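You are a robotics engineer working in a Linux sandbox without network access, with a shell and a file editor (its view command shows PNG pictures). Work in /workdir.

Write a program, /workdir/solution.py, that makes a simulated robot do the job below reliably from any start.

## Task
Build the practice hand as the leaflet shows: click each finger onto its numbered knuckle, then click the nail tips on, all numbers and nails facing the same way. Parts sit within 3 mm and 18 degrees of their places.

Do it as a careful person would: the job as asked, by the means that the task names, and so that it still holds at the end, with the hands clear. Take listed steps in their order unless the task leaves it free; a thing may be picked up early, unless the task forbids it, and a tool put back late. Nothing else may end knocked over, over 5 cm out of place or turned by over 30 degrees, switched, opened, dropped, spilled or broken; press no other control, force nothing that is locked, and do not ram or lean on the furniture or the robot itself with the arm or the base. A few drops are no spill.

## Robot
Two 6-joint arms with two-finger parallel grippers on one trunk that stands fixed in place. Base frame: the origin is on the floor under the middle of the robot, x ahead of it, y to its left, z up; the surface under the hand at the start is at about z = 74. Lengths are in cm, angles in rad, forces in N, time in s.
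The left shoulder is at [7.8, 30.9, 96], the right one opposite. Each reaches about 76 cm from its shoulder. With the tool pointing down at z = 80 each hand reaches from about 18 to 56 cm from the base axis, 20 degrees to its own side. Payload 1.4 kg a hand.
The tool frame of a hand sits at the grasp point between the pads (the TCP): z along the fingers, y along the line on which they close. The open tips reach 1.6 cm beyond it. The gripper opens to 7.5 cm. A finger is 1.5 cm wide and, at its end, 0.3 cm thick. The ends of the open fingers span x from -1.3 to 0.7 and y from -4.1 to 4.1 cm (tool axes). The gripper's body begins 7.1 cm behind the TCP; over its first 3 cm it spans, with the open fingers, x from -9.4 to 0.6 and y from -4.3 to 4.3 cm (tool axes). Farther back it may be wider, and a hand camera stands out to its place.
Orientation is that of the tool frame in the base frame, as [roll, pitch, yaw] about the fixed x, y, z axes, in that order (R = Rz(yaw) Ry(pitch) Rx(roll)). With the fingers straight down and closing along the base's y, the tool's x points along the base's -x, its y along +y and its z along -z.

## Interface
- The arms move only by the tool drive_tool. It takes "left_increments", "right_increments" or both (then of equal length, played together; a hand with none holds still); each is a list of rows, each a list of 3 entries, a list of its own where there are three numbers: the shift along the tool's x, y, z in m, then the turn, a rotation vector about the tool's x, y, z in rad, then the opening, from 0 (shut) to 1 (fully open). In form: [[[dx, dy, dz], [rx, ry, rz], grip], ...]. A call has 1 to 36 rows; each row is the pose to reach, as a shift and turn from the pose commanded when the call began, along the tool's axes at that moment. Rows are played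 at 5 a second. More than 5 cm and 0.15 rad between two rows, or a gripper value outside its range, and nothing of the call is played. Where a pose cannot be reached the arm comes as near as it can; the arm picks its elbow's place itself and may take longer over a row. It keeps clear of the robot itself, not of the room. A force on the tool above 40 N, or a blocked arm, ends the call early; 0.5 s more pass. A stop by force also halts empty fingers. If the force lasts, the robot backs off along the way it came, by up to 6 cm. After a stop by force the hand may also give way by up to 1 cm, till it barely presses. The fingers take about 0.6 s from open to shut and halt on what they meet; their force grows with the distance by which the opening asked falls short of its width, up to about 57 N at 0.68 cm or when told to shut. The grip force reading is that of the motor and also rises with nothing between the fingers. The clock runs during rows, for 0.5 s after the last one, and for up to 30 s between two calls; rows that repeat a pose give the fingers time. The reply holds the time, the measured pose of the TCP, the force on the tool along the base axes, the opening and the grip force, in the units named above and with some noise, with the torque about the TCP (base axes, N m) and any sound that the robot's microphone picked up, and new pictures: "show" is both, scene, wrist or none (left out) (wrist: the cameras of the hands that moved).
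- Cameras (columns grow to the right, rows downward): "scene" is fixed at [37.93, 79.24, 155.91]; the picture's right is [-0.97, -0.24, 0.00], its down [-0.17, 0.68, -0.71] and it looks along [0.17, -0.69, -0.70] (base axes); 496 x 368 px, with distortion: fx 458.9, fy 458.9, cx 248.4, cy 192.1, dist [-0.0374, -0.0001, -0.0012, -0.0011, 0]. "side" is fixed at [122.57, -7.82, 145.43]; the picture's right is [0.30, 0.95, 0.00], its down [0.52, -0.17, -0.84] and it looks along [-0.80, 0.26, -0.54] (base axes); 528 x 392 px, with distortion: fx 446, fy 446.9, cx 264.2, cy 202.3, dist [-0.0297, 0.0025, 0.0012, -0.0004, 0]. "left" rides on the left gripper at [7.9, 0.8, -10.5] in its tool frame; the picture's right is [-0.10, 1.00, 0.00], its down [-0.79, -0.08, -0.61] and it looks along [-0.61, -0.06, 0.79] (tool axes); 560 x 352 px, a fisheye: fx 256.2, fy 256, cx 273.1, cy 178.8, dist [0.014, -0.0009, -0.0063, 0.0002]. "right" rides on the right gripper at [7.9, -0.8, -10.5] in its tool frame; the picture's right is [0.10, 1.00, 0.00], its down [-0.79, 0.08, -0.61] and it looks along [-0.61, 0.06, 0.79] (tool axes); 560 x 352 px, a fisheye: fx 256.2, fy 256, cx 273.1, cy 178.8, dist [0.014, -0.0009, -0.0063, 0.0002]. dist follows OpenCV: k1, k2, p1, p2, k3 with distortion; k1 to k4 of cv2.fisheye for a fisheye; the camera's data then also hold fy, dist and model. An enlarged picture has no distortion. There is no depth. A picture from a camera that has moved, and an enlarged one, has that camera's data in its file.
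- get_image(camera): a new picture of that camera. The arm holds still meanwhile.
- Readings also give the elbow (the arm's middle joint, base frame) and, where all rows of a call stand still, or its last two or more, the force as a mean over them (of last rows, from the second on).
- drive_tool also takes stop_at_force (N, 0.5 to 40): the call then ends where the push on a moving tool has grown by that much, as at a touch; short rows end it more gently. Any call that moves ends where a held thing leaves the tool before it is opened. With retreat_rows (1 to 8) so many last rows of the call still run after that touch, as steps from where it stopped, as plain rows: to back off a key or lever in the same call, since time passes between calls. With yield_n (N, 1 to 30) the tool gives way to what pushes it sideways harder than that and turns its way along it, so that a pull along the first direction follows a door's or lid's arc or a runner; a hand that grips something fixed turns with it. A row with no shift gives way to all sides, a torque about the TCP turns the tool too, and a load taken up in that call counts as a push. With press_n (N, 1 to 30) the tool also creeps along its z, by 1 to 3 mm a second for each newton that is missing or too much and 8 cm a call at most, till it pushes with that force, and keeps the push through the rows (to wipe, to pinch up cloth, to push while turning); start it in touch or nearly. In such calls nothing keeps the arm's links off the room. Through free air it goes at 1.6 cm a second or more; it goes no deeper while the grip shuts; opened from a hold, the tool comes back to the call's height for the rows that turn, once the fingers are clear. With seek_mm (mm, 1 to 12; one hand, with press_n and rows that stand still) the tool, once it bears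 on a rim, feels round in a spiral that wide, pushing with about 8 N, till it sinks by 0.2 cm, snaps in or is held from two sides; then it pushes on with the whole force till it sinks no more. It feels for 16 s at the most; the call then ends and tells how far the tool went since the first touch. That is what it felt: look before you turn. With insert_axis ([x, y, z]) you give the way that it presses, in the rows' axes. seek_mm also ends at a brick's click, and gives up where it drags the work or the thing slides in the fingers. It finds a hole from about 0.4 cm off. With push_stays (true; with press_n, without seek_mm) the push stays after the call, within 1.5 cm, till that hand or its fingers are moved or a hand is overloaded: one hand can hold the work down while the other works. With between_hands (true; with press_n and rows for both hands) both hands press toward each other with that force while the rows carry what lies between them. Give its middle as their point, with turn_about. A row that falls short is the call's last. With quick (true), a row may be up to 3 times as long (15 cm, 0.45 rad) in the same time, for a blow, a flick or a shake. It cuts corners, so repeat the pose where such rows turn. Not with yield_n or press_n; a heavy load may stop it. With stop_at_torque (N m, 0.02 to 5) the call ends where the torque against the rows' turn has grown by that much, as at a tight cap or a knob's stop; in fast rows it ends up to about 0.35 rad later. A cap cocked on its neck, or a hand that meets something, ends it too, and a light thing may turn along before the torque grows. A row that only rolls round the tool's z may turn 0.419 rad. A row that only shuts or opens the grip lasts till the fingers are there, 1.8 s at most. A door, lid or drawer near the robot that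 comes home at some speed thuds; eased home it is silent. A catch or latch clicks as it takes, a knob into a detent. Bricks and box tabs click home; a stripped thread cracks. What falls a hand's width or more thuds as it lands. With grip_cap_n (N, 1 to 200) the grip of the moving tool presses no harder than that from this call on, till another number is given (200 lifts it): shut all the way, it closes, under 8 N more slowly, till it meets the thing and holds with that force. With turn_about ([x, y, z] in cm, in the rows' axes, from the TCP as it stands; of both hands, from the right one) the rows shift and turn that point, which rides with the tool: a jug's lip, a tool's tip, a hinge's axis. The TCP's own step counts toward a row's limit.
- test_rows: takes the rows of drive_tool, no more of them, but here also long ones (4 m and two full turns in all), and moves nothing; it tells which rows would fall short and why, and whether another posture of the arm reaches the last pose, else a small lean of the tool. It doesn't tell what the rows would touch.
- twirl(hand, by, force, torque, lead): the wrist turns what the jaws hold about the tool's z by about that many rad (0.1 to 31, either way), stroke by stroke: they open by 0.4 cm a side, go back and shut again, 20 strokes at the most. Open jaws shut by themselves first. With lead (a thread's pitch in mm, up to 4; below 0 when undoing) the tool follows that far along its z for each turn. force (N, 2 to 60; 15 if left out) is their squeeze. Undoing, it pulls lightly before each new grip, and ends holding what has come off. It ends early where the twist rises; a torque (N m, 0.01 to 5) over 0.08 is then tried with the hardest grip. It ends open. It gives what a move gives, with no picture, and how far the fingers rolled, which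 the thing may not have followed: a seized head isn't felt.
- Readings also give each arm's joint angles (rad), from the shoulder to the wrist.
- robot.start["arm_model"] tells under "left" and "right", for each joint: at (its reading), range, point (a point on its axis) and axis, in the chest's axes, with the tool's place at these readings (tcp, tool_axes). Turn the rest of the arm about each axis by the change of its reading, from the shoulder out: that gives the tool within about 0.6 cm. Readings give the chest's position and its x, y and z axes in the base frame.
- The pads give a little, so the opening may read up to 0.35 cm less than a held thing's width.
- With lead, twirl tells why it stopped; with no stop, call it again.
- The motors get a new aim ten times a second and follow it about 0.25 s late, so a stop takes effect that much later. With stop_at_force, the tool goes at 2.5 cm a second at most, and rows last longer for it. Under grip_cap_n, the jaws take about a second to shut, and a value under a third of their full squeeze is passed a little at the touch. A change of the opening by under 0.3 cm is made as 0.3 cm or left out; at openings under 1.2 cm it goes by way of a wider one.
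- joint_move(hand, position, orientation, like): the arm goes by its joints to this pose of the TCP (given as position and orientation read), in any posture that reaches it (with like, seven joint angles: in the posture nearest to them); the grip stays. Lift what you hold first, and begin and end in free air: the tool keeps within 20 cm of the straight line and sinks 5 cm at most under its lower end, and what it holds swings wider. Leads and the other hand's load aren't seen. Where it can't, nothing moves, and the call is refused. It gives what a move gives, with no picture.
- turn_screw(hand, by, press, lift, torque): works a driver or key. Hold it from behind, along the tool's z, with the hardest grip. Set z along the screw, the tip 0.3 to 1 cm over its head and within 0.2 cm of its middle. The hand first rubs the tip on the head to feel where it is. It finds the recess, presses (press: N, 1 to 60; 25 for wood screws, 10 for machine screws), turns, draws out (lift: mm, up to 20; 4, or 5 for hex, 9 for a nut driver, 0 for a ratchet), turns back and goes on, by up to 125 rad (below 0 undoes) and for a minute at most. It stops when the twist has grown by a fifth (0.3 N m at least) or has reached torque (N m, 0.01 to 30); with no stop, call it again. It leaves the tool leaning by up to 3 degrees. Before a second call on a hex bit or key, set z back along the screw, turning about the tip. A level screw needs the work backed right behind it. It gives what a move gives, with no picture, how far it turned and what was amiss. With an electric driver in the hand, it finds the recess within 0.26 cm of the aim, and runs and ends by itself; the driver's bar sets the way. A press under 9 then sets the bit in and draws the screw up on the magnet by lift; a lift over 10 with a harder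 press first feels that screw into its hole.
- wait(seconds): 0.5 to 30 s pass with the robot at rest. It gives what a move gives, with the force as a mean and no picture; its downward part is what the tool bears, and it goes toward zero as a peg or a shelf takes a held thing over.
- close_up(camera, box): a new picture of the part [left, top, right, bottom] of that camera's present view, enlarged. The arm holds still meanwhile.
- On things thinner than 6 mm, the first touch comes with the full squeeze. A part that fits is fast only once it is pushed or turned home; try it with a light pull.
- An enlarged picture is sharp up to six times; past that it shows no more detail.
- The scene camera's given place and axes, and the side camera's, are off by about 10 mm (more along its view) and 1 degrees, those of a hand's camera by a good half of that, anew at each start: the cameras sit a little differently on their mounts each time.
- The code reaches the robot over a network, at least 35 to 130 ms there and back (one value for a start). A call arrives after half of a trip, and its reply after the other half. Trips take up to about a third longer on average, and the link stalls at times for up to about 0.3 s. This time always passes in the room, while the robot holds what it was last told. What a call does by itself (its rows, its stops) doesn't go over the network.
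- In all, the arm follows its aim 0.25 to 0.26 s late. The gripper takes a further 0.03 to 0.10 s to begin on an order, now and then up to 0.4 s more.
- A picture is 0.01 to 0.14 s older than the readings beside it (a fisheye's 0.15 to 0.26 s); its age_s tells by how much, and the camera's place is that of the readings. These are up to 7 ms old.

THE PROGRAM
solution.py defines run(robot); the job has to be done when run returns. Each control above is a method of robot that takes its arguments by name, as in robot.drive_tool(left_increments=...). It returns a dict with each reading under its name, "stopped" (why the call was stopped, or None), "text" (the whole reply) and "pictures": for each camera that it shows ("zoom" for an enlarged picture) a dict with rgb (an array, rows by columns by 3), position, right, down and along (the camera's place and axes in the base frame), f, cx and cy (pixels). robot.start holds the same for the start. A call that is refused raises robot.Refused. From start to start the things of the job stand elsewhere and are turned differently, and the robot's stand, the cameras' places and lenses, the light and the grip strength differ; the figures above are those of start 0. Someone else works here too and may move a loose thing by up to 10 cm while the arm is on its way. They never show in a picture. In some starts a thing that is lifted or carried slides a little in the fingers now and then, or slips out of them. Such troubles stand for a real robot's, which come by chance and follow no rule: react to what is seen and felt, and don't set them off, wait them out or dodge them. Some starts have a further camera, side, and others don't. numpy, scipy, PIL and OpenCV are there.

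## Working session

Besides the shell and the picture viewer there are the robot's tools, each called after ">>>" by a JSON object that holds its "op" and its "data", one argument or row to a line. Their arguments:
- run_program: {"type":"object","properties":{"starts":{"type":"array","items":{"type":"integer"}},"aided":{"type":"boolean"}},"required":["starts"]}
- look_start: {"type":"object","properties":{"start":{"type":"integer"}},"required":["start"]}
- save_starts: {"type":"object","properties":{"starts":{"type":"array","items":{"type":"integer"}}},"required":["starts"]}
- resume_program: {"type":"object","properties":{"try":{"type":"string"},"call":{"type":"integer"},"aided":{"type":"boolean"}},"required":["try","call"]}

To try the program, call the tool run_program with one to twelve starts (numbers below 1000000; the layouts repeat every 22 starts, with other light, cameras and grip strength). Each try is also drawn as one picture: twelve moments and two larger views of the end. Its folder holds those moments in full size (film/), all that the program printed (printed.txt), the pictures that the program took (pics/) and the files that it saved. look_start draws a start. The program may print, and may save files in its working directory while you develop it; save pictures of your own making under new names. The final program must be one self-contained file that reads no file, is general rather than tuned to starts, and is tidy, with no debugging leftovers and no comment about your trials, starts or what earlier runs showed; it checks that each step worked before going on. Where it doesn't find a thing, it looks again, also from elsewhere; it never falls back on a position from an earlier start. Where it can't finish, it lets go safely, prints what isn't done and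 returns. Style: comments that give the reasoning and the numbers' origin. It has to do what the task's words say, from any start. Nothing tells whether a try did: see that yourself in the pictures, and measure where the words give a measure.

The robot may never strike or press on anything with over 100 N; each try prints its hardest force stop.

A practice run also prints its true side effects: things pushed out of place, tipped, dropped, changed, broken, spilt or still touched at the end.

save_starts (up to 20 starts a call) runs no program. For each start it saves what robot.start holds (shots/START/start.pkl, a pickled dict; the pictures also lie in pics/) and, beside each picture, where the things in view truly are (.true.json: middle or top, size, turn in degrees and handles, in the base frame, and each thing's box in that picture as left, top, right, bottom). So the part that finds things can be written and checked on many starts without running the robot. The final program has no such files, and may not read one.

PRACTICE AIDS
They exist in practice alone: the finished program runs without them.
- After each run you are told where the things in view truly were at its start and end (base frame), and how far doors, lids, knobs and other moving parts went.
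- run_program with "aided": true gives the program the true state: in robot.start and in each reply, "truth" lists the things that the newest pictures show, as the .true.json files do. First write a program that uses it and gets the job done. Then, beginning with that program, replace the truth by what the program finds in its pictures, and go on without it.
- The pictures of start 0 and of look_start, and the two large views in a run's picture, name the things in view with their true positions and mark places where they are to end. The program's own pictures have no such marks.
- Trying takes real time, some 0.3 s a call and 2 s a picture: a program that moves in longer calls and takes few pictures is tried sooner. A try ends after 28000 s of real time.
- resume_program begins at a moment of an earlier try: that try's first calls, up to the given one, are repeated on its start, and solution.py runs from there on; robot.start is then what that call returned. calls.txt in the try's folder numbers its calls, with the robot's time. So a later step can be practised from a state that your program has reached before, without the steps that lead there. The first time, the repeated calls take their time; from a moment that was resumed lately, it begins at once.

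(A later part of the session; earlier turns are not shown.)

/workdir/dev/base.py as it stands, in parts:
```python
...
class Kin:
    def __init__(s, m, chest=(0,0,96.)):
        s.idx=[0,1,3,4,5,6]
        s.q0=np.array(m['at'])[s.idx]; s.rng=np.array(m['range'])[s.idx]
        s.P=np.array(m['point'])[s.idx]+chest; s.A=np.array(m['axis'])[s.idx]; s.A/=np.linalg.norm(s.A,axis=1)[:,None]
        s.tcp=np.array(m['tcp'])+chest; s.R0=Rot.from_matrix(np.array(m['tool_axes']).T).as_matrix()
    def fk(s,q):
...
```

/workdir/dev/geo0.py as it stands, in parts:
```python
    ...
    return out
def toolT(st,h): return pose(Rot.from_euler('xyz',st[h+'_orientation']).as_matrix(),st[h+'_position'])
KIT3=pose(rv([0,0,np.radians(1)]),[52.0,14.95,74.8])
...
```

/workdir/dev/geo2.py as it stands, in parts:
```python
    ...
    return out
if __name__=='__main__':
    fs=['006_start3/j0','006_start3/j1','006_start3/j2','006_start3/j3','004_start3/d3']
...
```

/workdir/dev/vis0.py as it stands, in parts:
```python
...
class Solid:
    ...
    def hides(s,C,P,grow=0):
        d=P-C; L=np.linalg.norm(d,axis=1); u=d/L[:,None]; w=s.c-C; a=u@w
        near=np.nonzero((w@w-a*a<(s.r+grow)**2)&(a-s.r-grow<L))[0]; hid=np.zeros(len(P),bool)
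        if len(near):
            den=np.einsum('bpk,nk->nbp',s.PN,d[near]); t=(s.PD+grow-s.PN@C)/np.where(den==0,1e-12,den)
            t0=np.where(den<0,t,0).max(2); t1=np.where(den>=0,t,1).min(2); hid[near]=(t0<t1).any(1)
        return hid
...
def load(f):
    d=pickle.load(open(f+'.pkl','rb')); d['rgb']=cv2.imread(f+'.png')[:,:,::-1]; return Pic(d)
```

View /workdir/pics/a.png

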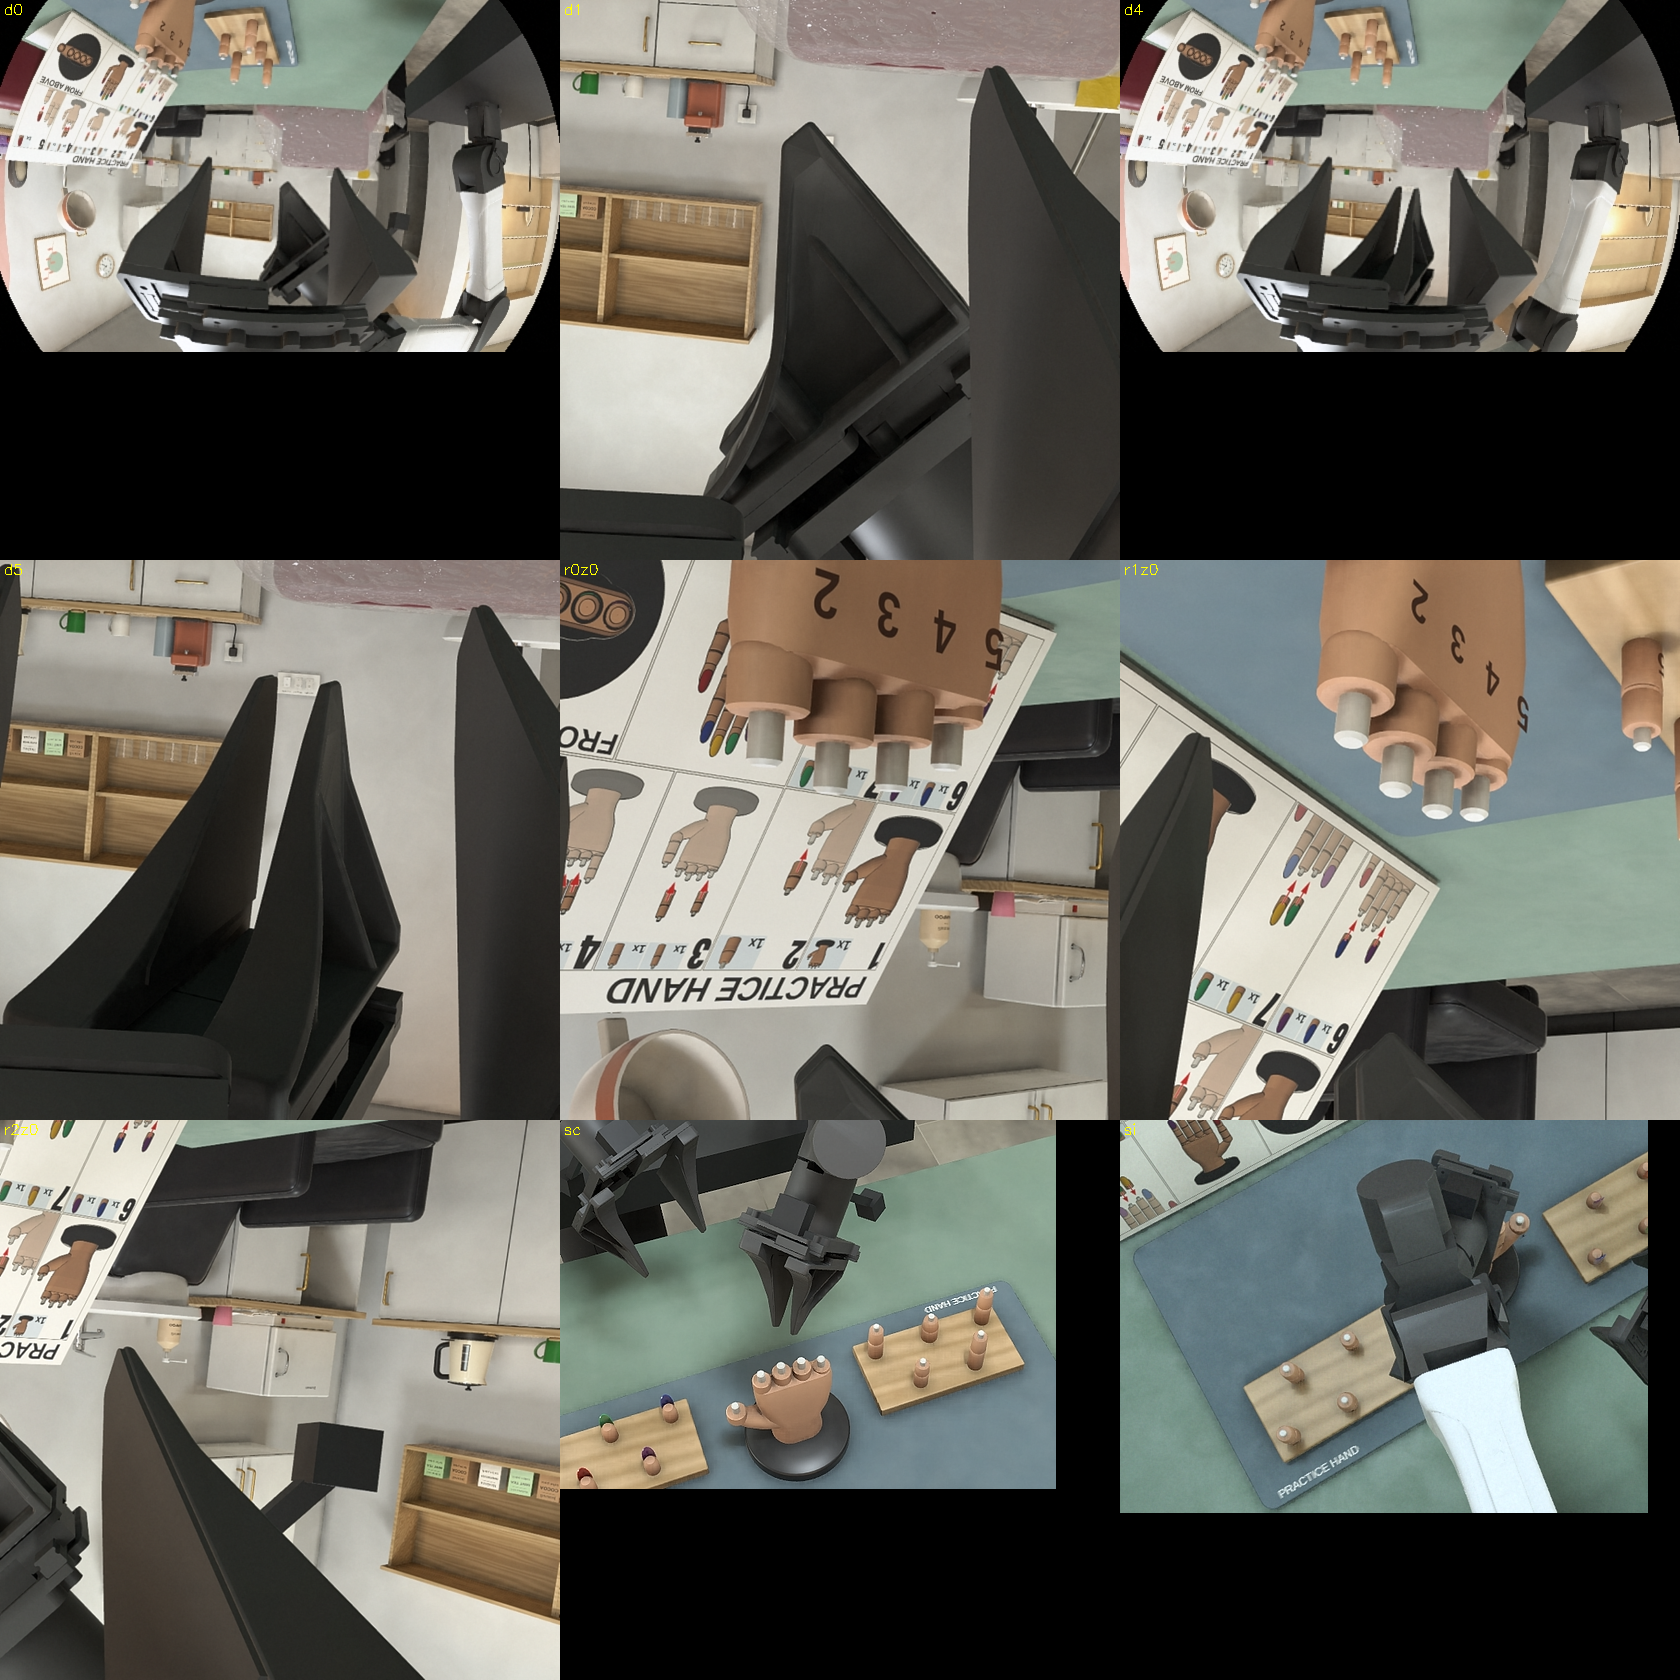

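```bash
mkdir -p /workdir/src && cd /workdir/src && cat > a_core.py <<'E'
import cv2
import numpy as np
from scipy.spatial.transform import Rotation

# ---------------------------------------------------------------- poses


def turn(v):
    return cv2.Rodrigues(np.asarray(v, float))[0]


def turn_vector(R):
    return Rotation.from_matrix(R).as_rotvec()


def pose(p=(0, 0, 0), R=np.eye(3)):
    T = np.eye(4)
    T[:3, :3], T[:3, 3] = R, p
    return T


def inverse(T):
    return pose(-T[:3, :3].T @ T[:3, 3], T[:3, :3].T)


def apply(T, P):
    return np.asarray(P, float) @ T[:3, :3].T + T[:3, 3]


def unit(v):
    return v / (np.linalg.norm(v, axis=-1, keepdims=True) + 1e-12)


def nudge(T, d):
    """T shifted by d[:3] and turned by d[3:], in its own axes."""
    return T @ pose(d[:3], turn(d[3:]))


def offset(A, B):
    """The nudge that takes pose A to pose B."""
    D = inverse(A) @ B
    return np.r_[D[:3, 3], turn_vector(D[:3, :3])]


def leaning(azimuth, tilt):
    """Tool axes with the fingers leaning from straight down toward an azimuth (degrees), closing level."""
    return turn([0, 0, np.radians(azimuth)]) @ turn([0, -np.radians(tilt), 0]) @ np.diag([-1., 1, -1])


# ---------------------------------------------------------------- shapes

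class Solid:
    """A stack of convex rings. Knows its visible edges and what it hides."""

    def __init__(self, rings, creases=(), skip=(), boxy=False, traced=True):
        rings = np.asarray(rings, float)
        self.traced, self.boxy = traced, boxy
        mid = rings.mean(1, keepdims=True)
        cap = np.ones_like(rings[:1])
        V = self.corners = np.concatenate([mid[:1] * cap, rings, mid[-1:] * cap])
        W = np.roll(V, -1, 1)
        N = unit(np.cross(W[1:] - V[:-1], V[1:] - W[:-1]))
        self.normals = N * np.sign(N[0, 0] @ (mid[0, 0] - mid[-1, 0]))
        self.levels = (self.normals * (V[1:] + V[:-1] + W[1:] + W[:-1]) / 4).sum(-1)
        self.crease = np.isin(np.arange(len(rings)), creases)
        self.used = ~np.isin(np.arange(len(rings)), skip)
        # Each slice between two rings is convex. It is taken a little small, so as not to hide its own edges.
        up = self.normals[-1, 0]
        h = mid[:, 0] @ up
        self.wall_normals = np.concatenate([self.normals[1:-1], np.tile([up, -up], (len(h) - 1, 1, 1))], 1)
        self.wall_levels = np.c_[self.levels[1:-1] - 0.015, h[1:] + 1e-3, 1e-3 - h[:-1]]
        self.wall_levels[-1, -2] -= 0.015
        self.wall_levels[0, -1] -= 0.015
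        self.centre = mid.mean((0, 1))
        self.radius = np.linalg.norm(rings - self.centre, axis=-1).max()

    def edges(self, eye):
        """Both ends of the outlines and creases that face the eye."""
        front = self.normals @ eye > self.levels
        V, W = self.corners, np.roll(self.corners, -1, 1)
        a, b = front[1:-1], np.roll(front[1:-1], 1, 1)
        along = (a != b) | (a & b & self.boxy)
        around = ((front[1:] != front[:-1]) | (front[1:] & self.crease[:, None])) & self.used[:, None]
        return np.r_[V[1:-2][along], V[1:-1][around]], np.r_[V[2:-1][along], W[1:-1][around]]

    def hides(self, eye, P, grow=0.):
        d, w = P - eye, self.centre - eye
        a, r = unit(d) @ w, self.radius + grow
        near = np.nonzero((w @ w - a * a < r * r) & (a - r < np.linalg.norm(d, axis=1)))[0]
        hidden = np.zeros(len(P), bool)
        if len(near):
            rate = np.einsum('bpk,nk->nbp', self.wall_normals, d[near])
            t = (self.wall_levels + grow - self.wall_normals @ eye) / np.where(rate == 0, 1e-12, rate)
            hidden[near] = (np.where(rate < 0, t, 0).max(2) < np.where(rate >= 0, t, 1).min(2)).any(1)
        return hidden


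ROUND = np.c_[np.cos(np.arange(32) * np.pi / 16), np.sin(np.arange(32) * np.pi / 16)]


def lathe(profile, at=(0, 0, 0), **options):
    return Solid([np.c_[r * ROUND, np.full(32, z)] + at for r, z in profile], **options)


KNUCKLES = np.array([[0, -6.4, 9.4], [0, -3.225, 13.9], [0, -1.075, 14.3], [0, 1.075, 14.0], [0, 3.225, 13.2]])
KNUCKLE_RADII = [1.09, 0.985, 0.985, 0.985, 0.935]
LENGTHS = [3.6, 5.0, 6.0, 5.5, 4.0]
FINGER_RADII = [(1.02, 0.99, 1.05)] + 3 * [(0.92, 0.892, 0.922)] + [(0.855, 0.834, 0.86)]
FINGER_PEGS = [(-6.3, 19), (-6.3, 12), (-0.7, 22.5), (-6.3, 26), (-0.7, 15.5)]
NAIL_PEGS = [(-0.7, -23.5), (-6.3, -13), (-6.3, -27), (-6.3, -20), (-0.7, -16.5)]


def peg(at, r, h, chamfer):
    return lathe([(r, 0), (r, h - chamfer), (r - chamfer, h)], at, creases=[1])


def finger(i, at=(0, 0, 0)):
    L, (base, waist, bulge) = LENGTHS[i], FINGER_RADII[i]
    body = lathe([(base, 0), (waist, 0.39 * L), (bulge, 0.567 * L), (0.81, L)], at, creases=[3], skip=[1, 2])
    return [body, peg(np.add(at, [0, 0, L]), 0.36, 0.8, 0.11)]


def nail(at=(0, 0, 0)):
    body = lathe([(0.82, 0), (0.816, 1.45), (0.74, 1.91), (0.53, 2.33)], at, creases=[3], skip=[1, 2])
    t = np.linspace(-1, 1, 9)
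    plate = Solid([np.c_[0.66 * (t * w) ** 2 - 0.885, t * w, np.full(9, z)] + at for z, w in
                   [(0.8, 0.28), (1.0, 0.645), (1.63, 0.742), (2.5, 0.716), (3.17, 0.59), (3.69, 0.27)]])
    return [body, plate]


def stand():
    solids = [lathe([(5.96, 0), (5.96, 1.46), (5.7, 1.6)])]
    for at, r, foot in zip(KNUCKLES, KNUCKLE_RADII, [8.2] + 4 * [12.9]):
        solids.append(lathe([(r, foot - at[2]), (r, -0.1), (r - 0.1, 0)], at, creases=[1], skip=[0]))
        solids.append(peg(at, 0.425, 1.2, 0.13))
    oval = np.sign(ROUND) * abs(ROUND) ** 0.6
    palm = [(1.8, 2.6, 1.4), (1.6, 2.4, 4.5), (1.7, 3.7, 7), (1.5, 4.3, 10.5), (1.2, 4.2, 12.9)]
    solids.append(Solid([np.c_[oval * (a, b), np.full(32, z)] for a, b, z in palm], traced=False))
    ball = [(1.3, -2, 4.8), (1.2, -4.5, 7), (1, -6, 8.5)]
    solids.append(Solid([np.c_[ROUND * (r, 1.3 * r) + (0, y), np.full(32, z)] for r, y, z in ball], traced=False))
    return solids


def block(y):
    square = np.array([(-1, -1), (1, -1), (1, 1), (-1, 1)])
    return Solid([np.c_[square * (4.8 - cut, 9.2 - cut) + (-3.5, y), np.full(4, z)]
                  for cut, z in [(0, 0), (0, 1.25), (0.15, 1.4)]], creases=[1], skip=[0])


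def jaws(opening):
    rings = [(-3.6, -5.14, 0.24, 1.79), (-1.15, -2.93, 0.1, 0.77), (0.2, -1.7, 0.01, 0.53),
             (1.5, -0.45, 0.01, 0.31), (1.6, -0.35, 0.01, 0.26)]
    y = opening / 2
    return [Solid([[(back, s * (y + inner), z), (0.7, s * (y + inner), z), (0.7, s * (y + outer), z),
                    (back, s * (y + 0.6 * outer + 0.06), z)] for z, back, inner, outer in rings], boxy=True, skip=[0])
            for s in (-1, 1)]


# ---------------------------------------------------------------- matching shapes to pictures

class Picture:
    def __init__(self, shot):
        self.shot, self.rgb, self.f = shot, shot['rgb'], shot['f']
        self.fisheye = shot.get('model') == 'fisheye'
        self.centre = np.array([shot['cx'], shot['cy']])
        self.size = np.array(self.rgb.shape[1::-1])
        axes = Rotation.from_matrix(np.c_[shot['right'], shot['down'], shot['along']]).as_matrix()
        self.place = pose(shot['position'], axes)
        smooth = cv2.GaussianBlur(self.rgb.astype(np.float32), (0, 0), 0.7 if self.fisheye else 1.1)
        r, g, b = cv2.split(2 * np.sqrt(smooth + 8))
        self.tones = np.dstack([(r + g + b) / 3, 1.5 * (r - g), (r + g) / 2 - b])

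    def pixels(self, X):
        if self.fisheye:
            r = np.hypot(X[..., 0], X[..., 1]) + 1e-9
            t = np.arctan2(r, X[..., 2])
            gain = t * np.polyval([*self.shot['dist'][::-1], 1], t * t) / r
        else:
            gain = 1 / np.maximum(X[..., 2], 1e-3)
        return X[..., :2] * gain[..., None] * (self.f, self.shot.get('fy', self.f)) + self.centre

    def holds(self, u, margin=3):
        ok = ((u > margin) & (u < self.size - 1 - margin)).all(-1)
        return ok & (np.linalg.norm(u - self.centre, axis=-1) < 1.04 * self.f) if self.fisheye else ok

    def outline(self, solids, T, screens=(), gap=5, margin=3):
        eye, found = inverse(T)[:3, 3], []
        for solid in solids:
            if solid.traced:
                a, b = solid.edges(eye)
                ray = (a + b) / 2 - eye
                length = self.f * np.linalg.norm(np.cross(b - a, ray), axis=1) / (ray * ray).sum(1)
                run = np.cumsum(length)
                at = np.arange(gap / 2, length.sum(), gap)
                k = np.searchsorted(run, at - 1e-6)
                found.append(np.c_[b[k] - ((run[k] - at) / length[k])[:, None] * (b - a)[k], unit((b - a)[k])])
        S = np.concatenate(found)
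        X = apply(T, S[:, :3])
        S = S[(X[:, 2] > 2) & self.holds(self.pixels(X), margin)]
        for solid in solids:
            S = S[~solid.hides(eye, S[:, :3])]
        for group, place, grow in screens:
            for solid in group:
                S = S[~solid.hides(inverse(place)[:3, 3], apply(inverse(place) @ T, S[:, :3]), grow)]
        return S

    def trace(self, S, T):
        u = self.pixels(apply(T, S[:, :3]))
        return u, unit(self.pixels(apply(T, S[:, :3] + 0.01 * S[:, 3:])) - u)[:, ::-1] * (1, -1)

    def nearest_edge(self, u, n, spread):
        reach = int(np.ceil(2.5 * spread)) + 1
        steps = np.arange(-reach - 1, reach + 2)
        line = 0
        for side in (-1.5, 0, 1.5):
            q = (u[:, None] + steps[:, None] * n[:, None] + side * n[:, None, ::-1] * (1, -1)).astype(np.float32)
            line = line + cv2.remap(self.tones, q, None, cv2.INTER_LINEAR, borderMode=cv2.BORDER_REPLICATE) / 3
        g = np.linalg.norm(line[:, 2:] - line[:, :-2], axis=2)
        before, mid, after = g[:, :-2], g[:, 1:-1], g[:, 2:]
        peak = (mid >= before) & (mid > after)
        off = steps[2:-2] + peak * 0.5 * (before - after) / np.minimum(before - 2 * mid + after, -1e-6)
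        score = peak * mid ** 2 / (mid ** 2 + 1.44) * np.exp(-0.5 * (off / spread) ** 2)
        best = np.arange(len(u)), score.argmax(1)
        return off[best], score[best]

    def edge_maps(self, blur):
        gx, gy = cv2.Sobel(self.tones, -1, 1, 0) / 4, cv2.Sobel(self.tones, -1, 0, 1) / 4
        a, b, c = (gx * gx).sum(2), (gy * gy).sum(2), (gx * gy).sum(2)
        strength, angle = (a + b) / (a + b + 1.44), np.arctan2(2 * c, a - b)
        maps = []
        for k in range(12):
            m = (strength * np.maximum(np.cos(angle - k * np.pi / 6), 0) ** 3).astype(np.float32)
            m = cv2.GaussianBlur(cv2.dilate(m, np.ones((2 * blur + 1,) * 2)), (0, 0), blur)
            maps.append(m - 0.7 * cv2.blur(m, (12 * blur + 1,) * 2))
        return np.array(maps)

    def search(self, solids, T, reach, screens=(), rolls=(0,), scales=(1,), blur=2):
        S = self.outline(solids, T, screens, gap=7, margin=-reach / 2)
        pad = 2 * reach + 120
        maps = np.pad(self.edge_maps(blur), ((0, 0), (pad, pad), (pad, pad)))
        best = -np.inf, T, np.zeros(2)
        for roll in rolls:
            for scale in scales:
                trial = pose(T[:3, 3] * scale, turn(unit(T[:3, 3]) * roll) @ T[:3, :3])
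                u, n = self.trace(S, trial)
                bins = np.round(np.arctan2(n[:, 1], n[:, 0]) * 12 / np.pi).astype(int) % 12
                votes = np.zeros((2 * reach // blur + 1,) * 2)
                for (x, y), k in zip(np.round(u).astype(int) + pad, bins):
                    if reach <= x < maps.shape[2] - reach and reach <= y < maps.shape[1] - reach:
                        votes += maps[k, y - reach:y + reach + 1:blur, x - reach:x + reach + 1:blur]
                if votes.max() > best[0]:
                    row, column = np.unravel_index(votes.argmax(), votes.shape)
                    best = votes.max(), trial, np.array([column, row]) * blur - reach
        _, T, shift = best
        goal = self.pixels(T[:3, 3]) + shift
        for _ in range(4):
            u = self.pixels(T[:3, 3])
            slope = np.array([self.pixels(turn(1e-4 * a) @ T[:3, 3]) - u for a in np.eye(3)]).T / 1e-4
            T = pose(R=turn(np.linalg.pinv(slope, 1e-3) @ (goal - u))) @ T
        return T

    def fit(self, solids, T, expected, doubt, screens=(), spreads=(5, 4, 3, 2.5, 2, 1.5, 1.2, 1, 1)):
        prior = np.linalg.inv(doubt)
        for k, spread in enumerate(spreads):
            if k % 3 == 0:
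                S = self.outline(solids, T, screens)
                if len(S) < 12:
                    return expected, doubt, 0.
            u, n = self.trace(S, T)
            miss, score = self.nearest_edge(u, n, spread)
            J = np.array([((self.pixels(apply(nudge(T, d), S[:, :3])) - u) * n).sum(1) for d in 1e-4 * np.eye(6)]).T / 1e-4
            weighted = J.T * score / (1.5 * spread) ** 2
            info = prior + weighted @ J
            T = nudge(T, np.linalg.solve(info, weighted @ miss - prior @ offset(expected, T)))
        return T, np.linalg.inv(info), score.mean()


class Links:
    """Forward and inverse kinematics of one arm, from the robot's own arm model."""
    TURNING = [0, 1, 3, 4, 5, 6]

    def __init__(self, model, chest):
        self.home, self.limits = (np.array(model[k])[self.TURNING] for k in ('at', 'range'))
        self.points = np.array(model['point'])[self.TURNING] + chest
        self.axes = unit(np.array(model['axis'])[self.TURNING])
        self.tool = pose(np.add(model['tcp'], chest), Rotation.from_matrix(np.array(model['tool_axes']).T).as_matrix())

    def forward(self, q, slopes=False):
        T, points, axes = np.eye(4), [], []
        for point, axis, angle in zip(self.points, self.axes, q - self.home):
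            points.append(apply(T, point))
            axes.append(T[:3, :3] @ axis)
            R = turn(axis * angle)
            T = T @ pose(point - R @ point, R)
        T = T @ self.tool
        return (T, np.c_[np.cross(axes, T[:3, 3] - np.array(points)), axes].T) if slopes else T

    def solve(self, goal, q):
        """Joint angles for a pose, and what is missed (cm, with a radian counted as 20 cm)."""
        weight = np.repeat([1, 20], 3)
        for _ in range(60):
            T, J = self.forward(q, True)
            miss = weight * np.r_[goal[:3, 3] - T[:3, 3], turn_vector(goal[:3, :3] @ T[:3, :3].T)]
            if np.linalg.norm(miss) < 1e-3:
                break
            J = J * weight[:, None]
            step = np.linalg.solve(J.T @ J + 0.5 * np.eye(6), J.T @ miss)
            q = np.clip(q + step / max(1, abs(step).max() / 0.4), *self.limits.T)
        return q, np.linalg.norm(miss)
E
cat > /workdir/dev/clear.py <<'E'
exec(open('/workdir/src/a_core.py').read())
import pickle,sys
np.set_printoptions(precision=2, suppress=True, linewidth=220)
# point samples of the gripper surface (tool frame)
def grip_pts(w):
    P=[]
    for s in jaws(w):
        V=s.corners[1:-1]
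        for a,b in zip(V[:-1],V[1:]):
            for t in np.linspace(0,1,max(2,int(abs(a[0,2]-b[0,2])/.1))):
                r=a*(1-t)+b*t
                for k in range(4): P+= [r[k]*(1-u)+r[(k+1)%4]*u for u in np.linspace(0,1,16 if k%2 else 5)]
    return np.array(P)
def obst(stage,i):
    # list of (x,y,[(r,z)...]) obstacles when part (stage,i) goes on
    O=[]; order=[0,1,4,2,3]; done=order[:order.index(i)]
    for k in range(5):
        x,y,z=KNUCKLES[k]; prof=[(KNUCKLE_RADII[k],z)]
        has_f= stage=='n' or k in done
        if k==i:
            if stage=='n': prof+=[(FINGER_RADII[k][2],z+.57*LENGTHS[k]),(.85,z+.85*LENGTHS[k]),(.81,z+LENGTHS[k])]
            O.append((x,y,prof,True)); continue
        if has_f:
            L=LENGTHS[k]; prof+=[(FINGER_RADII[k][2],z+.57*L),(.88,z+.8*L),(.84,z+L)]
            if stage=='n' and k in done: prof+=[(.82,z+L+1.6),(.72,z+L+2.33)]; O+=[(x-.6,y+dy,[(.25,z+L+(3.7 if dy==0 else 3.2))],False) for dy in(-.45,0,.45)]
            else: prof+=[(.36,z+L+.8)]
        else: prof+=[(.425,z+1.2)]
        O.append((x,y,prof,False))
    return O
def clearance(P,O,dz=0):
    best=9
    for x,y,prof,own in O:
        if own: continue
        d=np.hypot(P[:,0]-x,P[:,1]-y)
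        for r,z in prof:
            a,b=d-r,P[:,2]-z; c=np.where((a<0)&(b<0),np.maximum(a,b),np.hypot(np.maximum(a,0),np.maximum(b,0))); best=min(best,c.min())
    return best
def grip_len(tilt,ahead,h,top):
    t=np.radians(tilt); zs=np.linspace(0,top,200); up=zs-h
    x=-ahead*np.cos(t)-up*np.sin(t); z=ahead*np.sin(t)-up*np.cos(t)
    ok=(x<.7)&(z<1.6)&(x>np.interp(z,[-3.6,-1.15,.2,1.5,1.6],[-5.14,-2.93,-1.7,-.45,-.35]))&(z>-1.2)
    return ok.sum()*top/200
if __name__=='__main__':
  for stage in 'fn':
    for i in [0,1,4,2,3]:
        O=obst(stage,i); base=KNUCKLES[i]+[0,0,LENGTHS[i]*(stage=='n')]; top=LENGTHS[i] if stage=='f' else 1.6
        w=2*(FINGER_RADII[i][0] if stage=='f' else .82)+.3; P0=grip_pts(w)
        print(stage,i,'  cells: clearance/ahead/h  for grip length >=',1.5 if stage=='f' else .8)
        for az in(60,45,30,15,0,-15,-30,-45,-60,-75):
            row=''
            for tilt in(25,35,45,55):
                R=leaning(az,tilt); P=P0@R.T; best=(-9,0,0); u=np.array([np.cos(np.radians(az)),np.sin(np.radians(az)),0])
                for ahead in np.arange(0,1.3,.1):
                    hs=[h for h in np.arange(top+1.6,1.5,-.1) if min(grip_len(tilt,ahead+e,h,top) for e in(-.1,.1))>=(1.5 if stage=='f' else .8)]
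                    if not hs: continue
                    c=min(clearance(P+base-ahead*u+[0,0,hs[0]],O),1.5)
                    if c>best[0]: best=(c,ahead,hs[0])
                row+=' | %5.2f %3.1f %3.1f'%best
            print('az %4d'%az,row)
E
cd /workdir && time python3 dev/clear.py
```

```text
f 0   cells: clearance/ahead/h  for grip length >= 1.5
az   60  |  0.84 1.2 2.5 |  1.31 1.2 2.6 |  1.50 1.2 3.0 |  1.36 1.1 3.1
az   45  |  0.48 1.1 2.8 |  0.90 1.2 2.6 |  1.23 1.2 3.0 |  1.04 1.1 3.1
az   30  |  0.33 0.9 3.3 |  0.62 1.1 3.2 |  0.89 1.2 3.0 |  0.81 1.1 3.1
az   15  |  0.48 0.9 3.3 |  0.54 1.1 3.2 |  0.65 1.2 3.0 |  0.71 1.1 3.1
az    0  |  0.46 0.9 3.3 |  0.53 0.9 3.3 |  0.58 1.2 3.0 |  0.63 1.1 3.1
az  -15  |  0.26 0.3 3.6 |  0.31 0.9 3.3 |  0.34 0.8 3.4 |  0.37 1.1 3.1
az  -30  | -0.10 0.1 3.7 | -0.08 0.8 3.4 | -0.10 0.7 3.5 | -0.06 1.1 3.1
az  -45  |  0.03 0.0 3.5 | -0.38 0.2 3.4 | -0.61 0.6 3.5 | -0.64 1.1 3.1
az  -60  |  0.48 0.0 3.5 | -0.16 0.3 3.6 | -0.39 0.6 3.5 | -0.70 0.6 3.3
az  -75  |  0.83 0.0 3.5 |  0.30 0.0 3.1 | -0.13 0.1 3.0 | -0.42 0.1 2.9
f 1   cells: clearance/ahead/h  for grip length >= 1.5
az   60  |  1.50 0.0 4.9 |  1.50 0.0 4.5 |  1.50 0.1 4.5 |  1.50 0.3 4.5
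az   45  |  1.50 0.0 4.9 |  1.50 0.1 4.7 |  1.50 0.2 4.6 |  1.50 0.4 4.5
az   30  |  1.50 0.0 4.9 |  1.50 0.2 4.8 |  1.50 0.3 4.7 |  1.50 0.5 4.6
az   15  |  1.50 0.0 4.9 |  1.50 0.2 4.8 |  1.50 0.3 4.7 |  1.50 0.5 4.6
az    0  |  1.50 0.0 4.9 |  1.50 0.2 4.8 |  1.50 0.3 4.7 |  1.50 0.3 4.5
az  -15  |  1.50 0.0 4.9 |  1.50 0.1 4.7 |  1.50 0.0 4.4 |  1.50 0.0 4.3
az  -30  |  1.50 0.0 4.9 |  1.50 0.0 4.5 |  1.50 0.0 4.4 |  1.50 0.0 4.3
az  -45  |  1.50 0.0 4.9 |  1.50 0.0 4.5 |  1.50 0.0 4.4 |  1.50 0.0 4.3
az  -60  |  1.50 0.0 4.9 |  1.50 0.0 4.5 |  1.50 0.0 4.4 |  1.50 0.0 4.3
az  -75  |  1.50 0.0 4.9 |  1.50 0.0 4.5 |  1.50 0.0 4.4 |  1.50 0.0 4.3
f 4   cells: clearance/ahead/h  for grip length >= 1.5
az   60  |  1.41 0.0 3.9 |  1.38 0.3 4.0 |  1.31 0.2 3.6 |  1.16 0.2 3.4
az   45  |  1.10 0.0 3.9 |  1.11 0.3 4.0 |  1.07 0.6 4.0 |  0.98 0.3 3.5
az   30  |  0.82 0.1 4.1 |  0.84 0.3 4.0 |  0.85 0.6 4.0 |  0.79 0.6 3.7
az   15  |  0.64 0.1 4.1 |  0.65 0.4 4.1 |  0.67 0.6 4.0 |  0.64 0.6 3.7
az    0  |  0.62 0.7 3.9 |  0.60 0.4 4.1 |  0.59 0.6 4.0 |  0.55 0.9 3.8
az  -15  |  0.74 0.7 3.9 |  0.73 1.1 3.6 |  0.68 1.1 3.5 |  0.65 1.0 3.7
az  -30  |  0.85 0.9 3.7 |  0.89 1.1 3.6 |  0.86 1.1 3.5 |  0.87 1.0 3.7
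az  -45  |  1.13 1.0 3.5 |  1.13 1.1 3.6 |  1.08 1.2 3.4 |  1.12 1.0 3.7
az  -60  |  1.43 1.0 3.5 |  1.42 1.1 3.6 |  1.36 1.2 3.4 |  1.37 1.0 3.7
az  -75  |  1.50 0.7 3.9 |  1.50 0.9 3.7 |  1.50 1.0 3.6 |  1.50 0.9 3.8
f 2   cells: clearance/ahead/h  for grip length >= 1.5
az   60  |  0.78 0.0 5.9 |  0.65 0.0 5.6 |  0.37 0.3 5.7 |  0.10 0.0 5.3
az   45  |  0.47 0.0 5.9 |  0.37 0.0 5.6 |  0.13 0.6 6.0 | -0.07 0.6 5.7
az   30  |  0.15 0.1 6.1 |  0.06 0.3 6.0 | -0.04 0.6 6.0 | -0.09 1.0 5.7
az   15  | -0.05 0.1 6.1 | -0.04 0.4 6.1 | -0.03 0.6 6.0 | -0.06 0.8 5.8
az    0  | -0.01 0.9 5.8 | -0.02 1.1 5.6 | -0.02 1.2 5.4 | -0.05 1.1 5.5
az  -15  |  0.04 0.9 5.8 |  0.04 1.1 5.6 |  0.04 1.2 5.4 |  0.04 1.1 5.5
az  -30  |  0.24 0.9 5.8 |  0.25 1.1 5.6 |  0.22 1.2 5.4 |  0.19 1.0 5.7
az  -45  |  0.53 0.9 5.8 |  0.57 1.2 5.0 |  0.52 1.2 5.4 |  0.42 1.0 5.7
az  -60  |  0.84 0.9 5.8 |  0.89 1.2 5.0 |  0.84 1.2 5.4 |  0.69 1.0 5.7
az  -75  |  1.12 0.9 5.8 |  1.17 1.2 5.0 |  1.13 1.2 5.4 |  0.94 1.1 5.5
f 3   cells: clearance/ahead/h  for grip length >= 1.5
az   60  | -0.09 0.0 5.4 | -0.38 0.3 5.5 | -0.67 0.0 4.8 | -0.71 0.0 4.7
az   45  | -0.34 0.0 5.4 | -0.59 0.1 5.2 | -0.80 0.1 4.9 | -0.79 0.5 5.1
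az   30  | -0.56 1.2 4.4 | -0.57 0.7 5.4 | -0.54 1.2 4.9 | -0.57 1.1 5.0
az   15  | -0.29 0.8 5.3 | -0.32 0.8 5.3 | -0.28 1.2 4.9 | -0.28 1.1 5.0
az    0  | -0.20 0.9 5.2 | -0.17 0.8 5.3 | -0.14 1.2 4.9 | -0.13 1.1 5.0
az  -15  | -0.21 1.0 5.0 | -0.19 0.8 5.3 | -0.09 1.2 4.9 | -0.11 1.1 5.0
az  -30  | -0.33 1.0 5.0 | -0.09 1.1 5.1 |  0.01 1.2 4.9 | -0.00 1.1 5.0
az  -45  | -0.13 1.0 5.0 |  0.08 1.0 5.1 |  0.19 1.0 5.1 |  0.16 1.0 5.2
az  -60  |  0.12 0.9 5.2 |  0.38 0.9 5.2 |  0.50 0.9 5.2 |  0.47 1.0 5.2
az  -75  |  0.45 0.9 5.2 |  0.69 0.9 5.2 |  0.80 0.9 5.2 |  0.77 1.0 5.2
n 0   cells: clearance/ahead/h  for grip length >= 0.8
az   60  |  0.18 1.0 1.8 |  1.09 1.1 1.9 |  1.50 1.1 1.8 |  1.50 1.2 1.7
az   45  | -0.11 0.9 2.0 |  0.67 1.1 1.9 |  1.32 1.2 1.7 |  1.23 1.2 1.7
az   30  |  0.16 0.8 2.1 |  0.42 1.1 1.9 |  1.05 1.2 1.7 |  1.05 1.2 1.7
az   15  |  0.28 0.5 2.2 |  0.47 1.0 1.9 |  0.72 1.2 1.7 |  0.98 1.2 1.7
az    0  |  0.20 0.1 2.4 |  0.39 0.7 2.1 |  0.59 1.1 1.8 |  0.80 1.2 1.7
az  -15  |  0.08 0.8 2.1 |  0.08 0.3 2.3 |  0.28 0.9 2.0 |  0.50 1.2 1.7
az  -30  | -0.28 0.3 2.3 | -0.21 1.0 1.9 | -0.22 1.2 1.7 | -0.05 1.0 2.0
az  -45  | -0.62 1.0 1.8 | -0.62 0.8 2.1 | -0.63 1.2 1.7 | -0.66 0.9 2.1
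az  -60  | -0.25 0.0 2.2 | -0.72 0.0 1.8 | -0.83 0.1 1.7 | -0.87 0.5 1.9
az  -75  |  0.15 0.0 2.2 | -0.30 0.0 1.8 | -0.49 0.0 1.6 | -0.56 0.1 1.6
n 1   cells: clearance/ahead/h  for grip length >= 0.8
az   60  |  0.68 1.0 1.8 |  0.81 1.1 1.9 |  0.84 1.2 1.7 |  0.71 1.2 1.7
az   45  |  0.38 1.0 1.8 |  0.50 1.1 1.9 |  0.54 1.2 1.7 |  0.41 1.2 1.7
az   30  |  0.13 1.0 1.8 |  0.23 1.1 1.9 |  0.25 1.2 1.7 |  0.18 1.2 1.7
az   15  |  0.01 1.0 1.8 |  0.06 1.1 1.9 |  0.07 1.2 1.7 |  0.06 1.2 1.7
az    0  |  0.02 0.8 2.1 |  0.03 1.1 1.9 |  0.03 1.2 1.7 |  0.04 1.2 1.7
az  -15  | -0.10 0.1 2.4 | -0.09 1.1 1.9 | -0.09 1.2 1.7 | -0.12 1.2 1.7
az  -30  |  0.00 0.1 2.4 | -0.07 0.3 2.3 | -0.16 0.6 2.2 | -0.21 0.6 2.0
az  -45  |  0.26 0.0 2.2 |  0.08 0.3 2.3 | -0.18 0.5 2.1 | -0.31 0.5 1.9
az  -60  |  0.56 0.0 2.2 |  0.34 0.3 2.3 | -0.01 0.2 1.8 | -0.23 0.2 1.7
az  -75  |  0.81 0.0 2.2 |  0.64 0.1 2.0 |  0.32 0.0 1.6 |  0.20 0.1 1.6
n 4   cells: clearance/ahead/h  for grip length >= 0.8
az   60  |  0.19 0.0 2.2 | -0.09 0.3 2.3 | -0.31 0.0 1.6 | -0.47 0.6 2.0
az   45  | -0.07 0.0 2.2 | -0.30 0.1 2.0 | -0.47 0.0 1.6 | -0.62 0.6 2.0
az   30  | -0.28 0.1 2.4 | -0.41 0.9 2.0 | -0.44 1.2 1.7 | -0.45 1.2 1.7
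az   15  | -0.16 0.9 2.0 | -0.16 0.9 2.0 | -0.17 0.9 2.0 | -0.16 1.2 1.7
az    0  | -0.05 0.9 2.0 | -0.04 0.9 2.0 | -0.02 1.2 1.7 |  0.01 1.2 1.7
az  -15  | -0.07 0.8 2.1 | -0.03 1.1 1.9 |  0.02 1.2 1.7 |  0.02 1.2 1.7
az  -30  | -0.10 0.9 2.0 |  0.08 1.1 1.9 |  0.22 1.2 1.7 |  0.14 1.2 1.7
az  -45  |  0.08 1.0 1.8 |  0.35 1.1 1.9 |  0.50 1.2 1.7 |  0.37 1.2 1.7
az  -60  |  0.40 1.0 1.8 |  0.67 1.1 1.9 |  0.80 1.2 1.7 |  0.67 1.2 1.7
az  -75  |  0.66 1.0 1.8 |  0.93 1.1 1.9 |  1.06 1.2 1.7 |  0.94 1.2 1.7
n 2   cells: clearance/ahead/h  for grip length >= 0.8
az   60  |  0.87 0.0 2.2 |  0.75 0.1 2.0 |  0.42 0.0 1.6 |  0.31 0.1 1.6
az   45  |  0.57 0.0 2.2 |  0.44 0.3 2.3 |  0.04 0.5 2.1 | -0.21 1.2 1.7
az   30  |  0.29 0.1 2.4 |  0.16 0.3 2.3 | -0.14 0.1 1.7 | -0.21 0.3 1.7
az   15  |  0.12 0.1 2.4 |  0.01 0.3 2.3 | -0.18 0.5 2.1 | -0.20 1.1 1.8
az    0  |  0.12 0.9 2.0 |  0.10 1.0 1.9 |  0.07 1.0 1.9 |  0.07 1.1 1.8
az  -15  |  0.22 1.0 1.8 |  0.22 1.1 1.9 |  0.22 1.2 1.7 |  0.23 1.2 1.7
az  -30  |  0.25 0.9 2.0 |  0.25 0.9 2.0 |  0.28 1.2 1.7 |  0.29 1.2 1.7
az  -45  |  0.21 1.0 1.8 |  0.37 1.1 1.9 |  0.46 1.2 1.7 |  0.39 1.2 1.7
az  -60  |  0.46 1.0 1.8 |  0.66 1.1 1.9 |  0.72 1.2 1.7 |  0.63 1.2 1.7
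az  -75  |  0.75 1.0 1.8 |  0.96 1.1 1.9 |  0.96 1.1 1.8 |  0.93 1.2 1.7
n 3   cells: clearance/ahead/h  for grip length >= 0.8
az   60  | -0.02 0.0 2.2 | -0.33 0.3 2.3 | -0.66 0.1 1.7 | -0.68 0.3 1.7
az   45  | -0.27 0.0 2.2 | -0.53 0.1 2.0 | -0.68 0.1 1.7 | -0.68 0.5 1.9
az   30  | -0.42 0.7 2.1 | -0.43 0.9 2.0 | -0.42 1.2 1.7 | -0.43 1.2 1.7
az   15  | -0.17 0.8 2.1 | -0.19 0.8 2.1 | -0.20 1.2 1.7 | -0.22 1.1 1.8
az    0  | -0.04 0.9 2.0 | -0.04 1.1 1.9 | -0.03 1.0 1.9 | -0.00 1.2 1.7
az  -15  | -0.08 0.8 2.1 | -0.05 0.8 2.1 | -0.03 0.8 2.1 |  0.01 1.0 2.0
az  -30  | -0.17 0.9 2.0 | -0.05 0.9 2.0 |  0.02 0.9 2.0 |  0.02 1.0 2.0
az  -45  | -0.04 1.0 1.8 |  0.03 1.1 1.9 |  0.18 0.9 2.0 |  0.19 1.0 2.0
az  -60  | -0.16 1.0 1.8 |  0.35 1.1 1.9 |  0.46 0.9 2.0 |  0.44 1.0 2.0
az  -75  |  0.11 1.0 1.8 |  0.64 1.1 1.9 |  0.79 1.0 1.9 |  0.73 1.1 1.8
real	0m14.341s
user	0m14.392s
sys	0m0.068s
```

```bash
cd /workdir && python3 - <<'E'
import json,pickle,glob
import numpy as np
print(json.load(open('shots/0/pics/000_scene.true.json')) if glob.glob('shots/0/pics/*true*') else glob.glob('shots/0/*'))
E
ls shots/0 shots/0/pics
```

```text
{'time_s': 0.0, 'things': [{'name': 'practice hand stand', 'centre': [51.9, 6.1, 82.5], 'size': [13.5, 12.0, 15.5], 'yaw': -89.0, 'tilt': 0, 'foot_top_z': [74.8, 90.3], 'box': [240, 170, 290, 248]}, {'name': 'practice thumb', 'centre': [45.2, 25.7, 78.4], 'size': [2.0, 1.9, 4.4], 'yaw': -89.0, 'tilt': 0, 'foot_top_z': [76.2, 80.6], 'box': [272, 284, 282, 302]}, {'name': 'red nail tip', 'centre': [51.7, -16.7, 78.0], 'size': [1.6, 1.7, 3.7], 'yaw': -89.0, 'tilt': 0, 'foot_top_z': [76.2, 79.9], 'box': [283, 151, 290, 163]}, {'name': 'practice index finger', 'centre': [45.3, 18.7, 79.1], 'size': [1.8, 1.8, 5.8], 'yaw': -89.0, 'tilt': 0, 'foot_top_z':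 [76.2, 82.0], 'box': [279, 253, 286, 273]}, {'name': 'blue nail tip', 'centre': [45.8, -6.3, 78.0], 'size': [1.6, 1.7, 3.7], 'yaw': -89.0, 'tilt': 0, 'foot_top_z': [76.2, 79.9], 'box': [297, 180, 306, 193]}, {'name': 'practice middle finger', 'centre': [50.7, 29.3, 79.6], 'size': [1.8, 1.8, 6.8], 'yaw': -89.0, 'tilt': 0, 'foot_top_z': [76.2, 83.0], 'box': [241, 286, 251, 310]}, {'name': 'yellow nail tip', 'centre': [46.1, -20.3, 78.0], 'size': [1.6, 1.7, 3.7], 'yaw': -89.0, 'tilt': 0, 'foot_top_z': [76.2, 79.9], 'box': [305, 146, 313, 158]}, {'name': 'practice ring finger', 'centre': [45.0, 32.7, 79.3], 'size': [1.8, 1.8, 6.3], 'yaw': -89.0, 'tilt': 0, 'foot_top_z': [76.2, 82.5], 'box': [265, 309, 275, 332]}, {'name': 'green nail tip', 'centre': [46.0, -13.3, 78.0], 'size': [1.6, 1.7, 3.7], 'yaw': -89.0, 'tilt': 0, 'foot_top_z': [76.2, 79.9], 'box': [302, 163, 309, 175]}, {'name': 'practice little finger', 'centre': [50.8, 22.3, 78.6], 'size': [1.7, 1.6, 4.8], 'yaw': -89.0, 'tilt': 0, 'foot_top_z': [76.2, 81.0], 'box': [249, 263, 258, 281]}, {'name': 'purple nail tip', 'centre': [51.5, -9.7, 78.0], 'size': [1.6, 1.7, 3.7], 'yaw': -89.0, 'tilt': 0, 'foot_top_z': [76.2, 79.9], 'box': [278, 168, 286, 180]}, {'name': 'scrap tray', 'centre': [48.5, -32.5, 75.2], 'size': [10.0, 9.0, 2.4], 'yaw': -90.0, 'tilt': 0, 'foot_top_z': [74.0, 76.4], 'box': [289, 118, 324, 147]}, {'name': 'nail peg block', 'centre': [48.8, -13.2, 75.8], 'size': [18.4, 9.6, 2.0], 'yaw': -89.0, 'tilt': 0, 'foot_top_z': [74.8, 76.8], 'box': [275, 148, 316, 202]}, {'name': 'finger peg block', 'centre': [48.0, 25.8, 76.0], 'size': [18.4, 9.6, 2.4], 'yaw': -89.0, 'tilt': 0, 'foot_top_z': [74.8, 77.2], 'box': [229, 256, 290, 343]}]}
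shots/0:
pics
start.pkl

shots/0/pics:
000_left.json
000_left.png
000_left.true.json
000_right.json
000_right.png
000_right.true.json
000_scene.json
000_scene.png
000_scene.true.json
000_side.json
000_side.png
000_side.true.json
```

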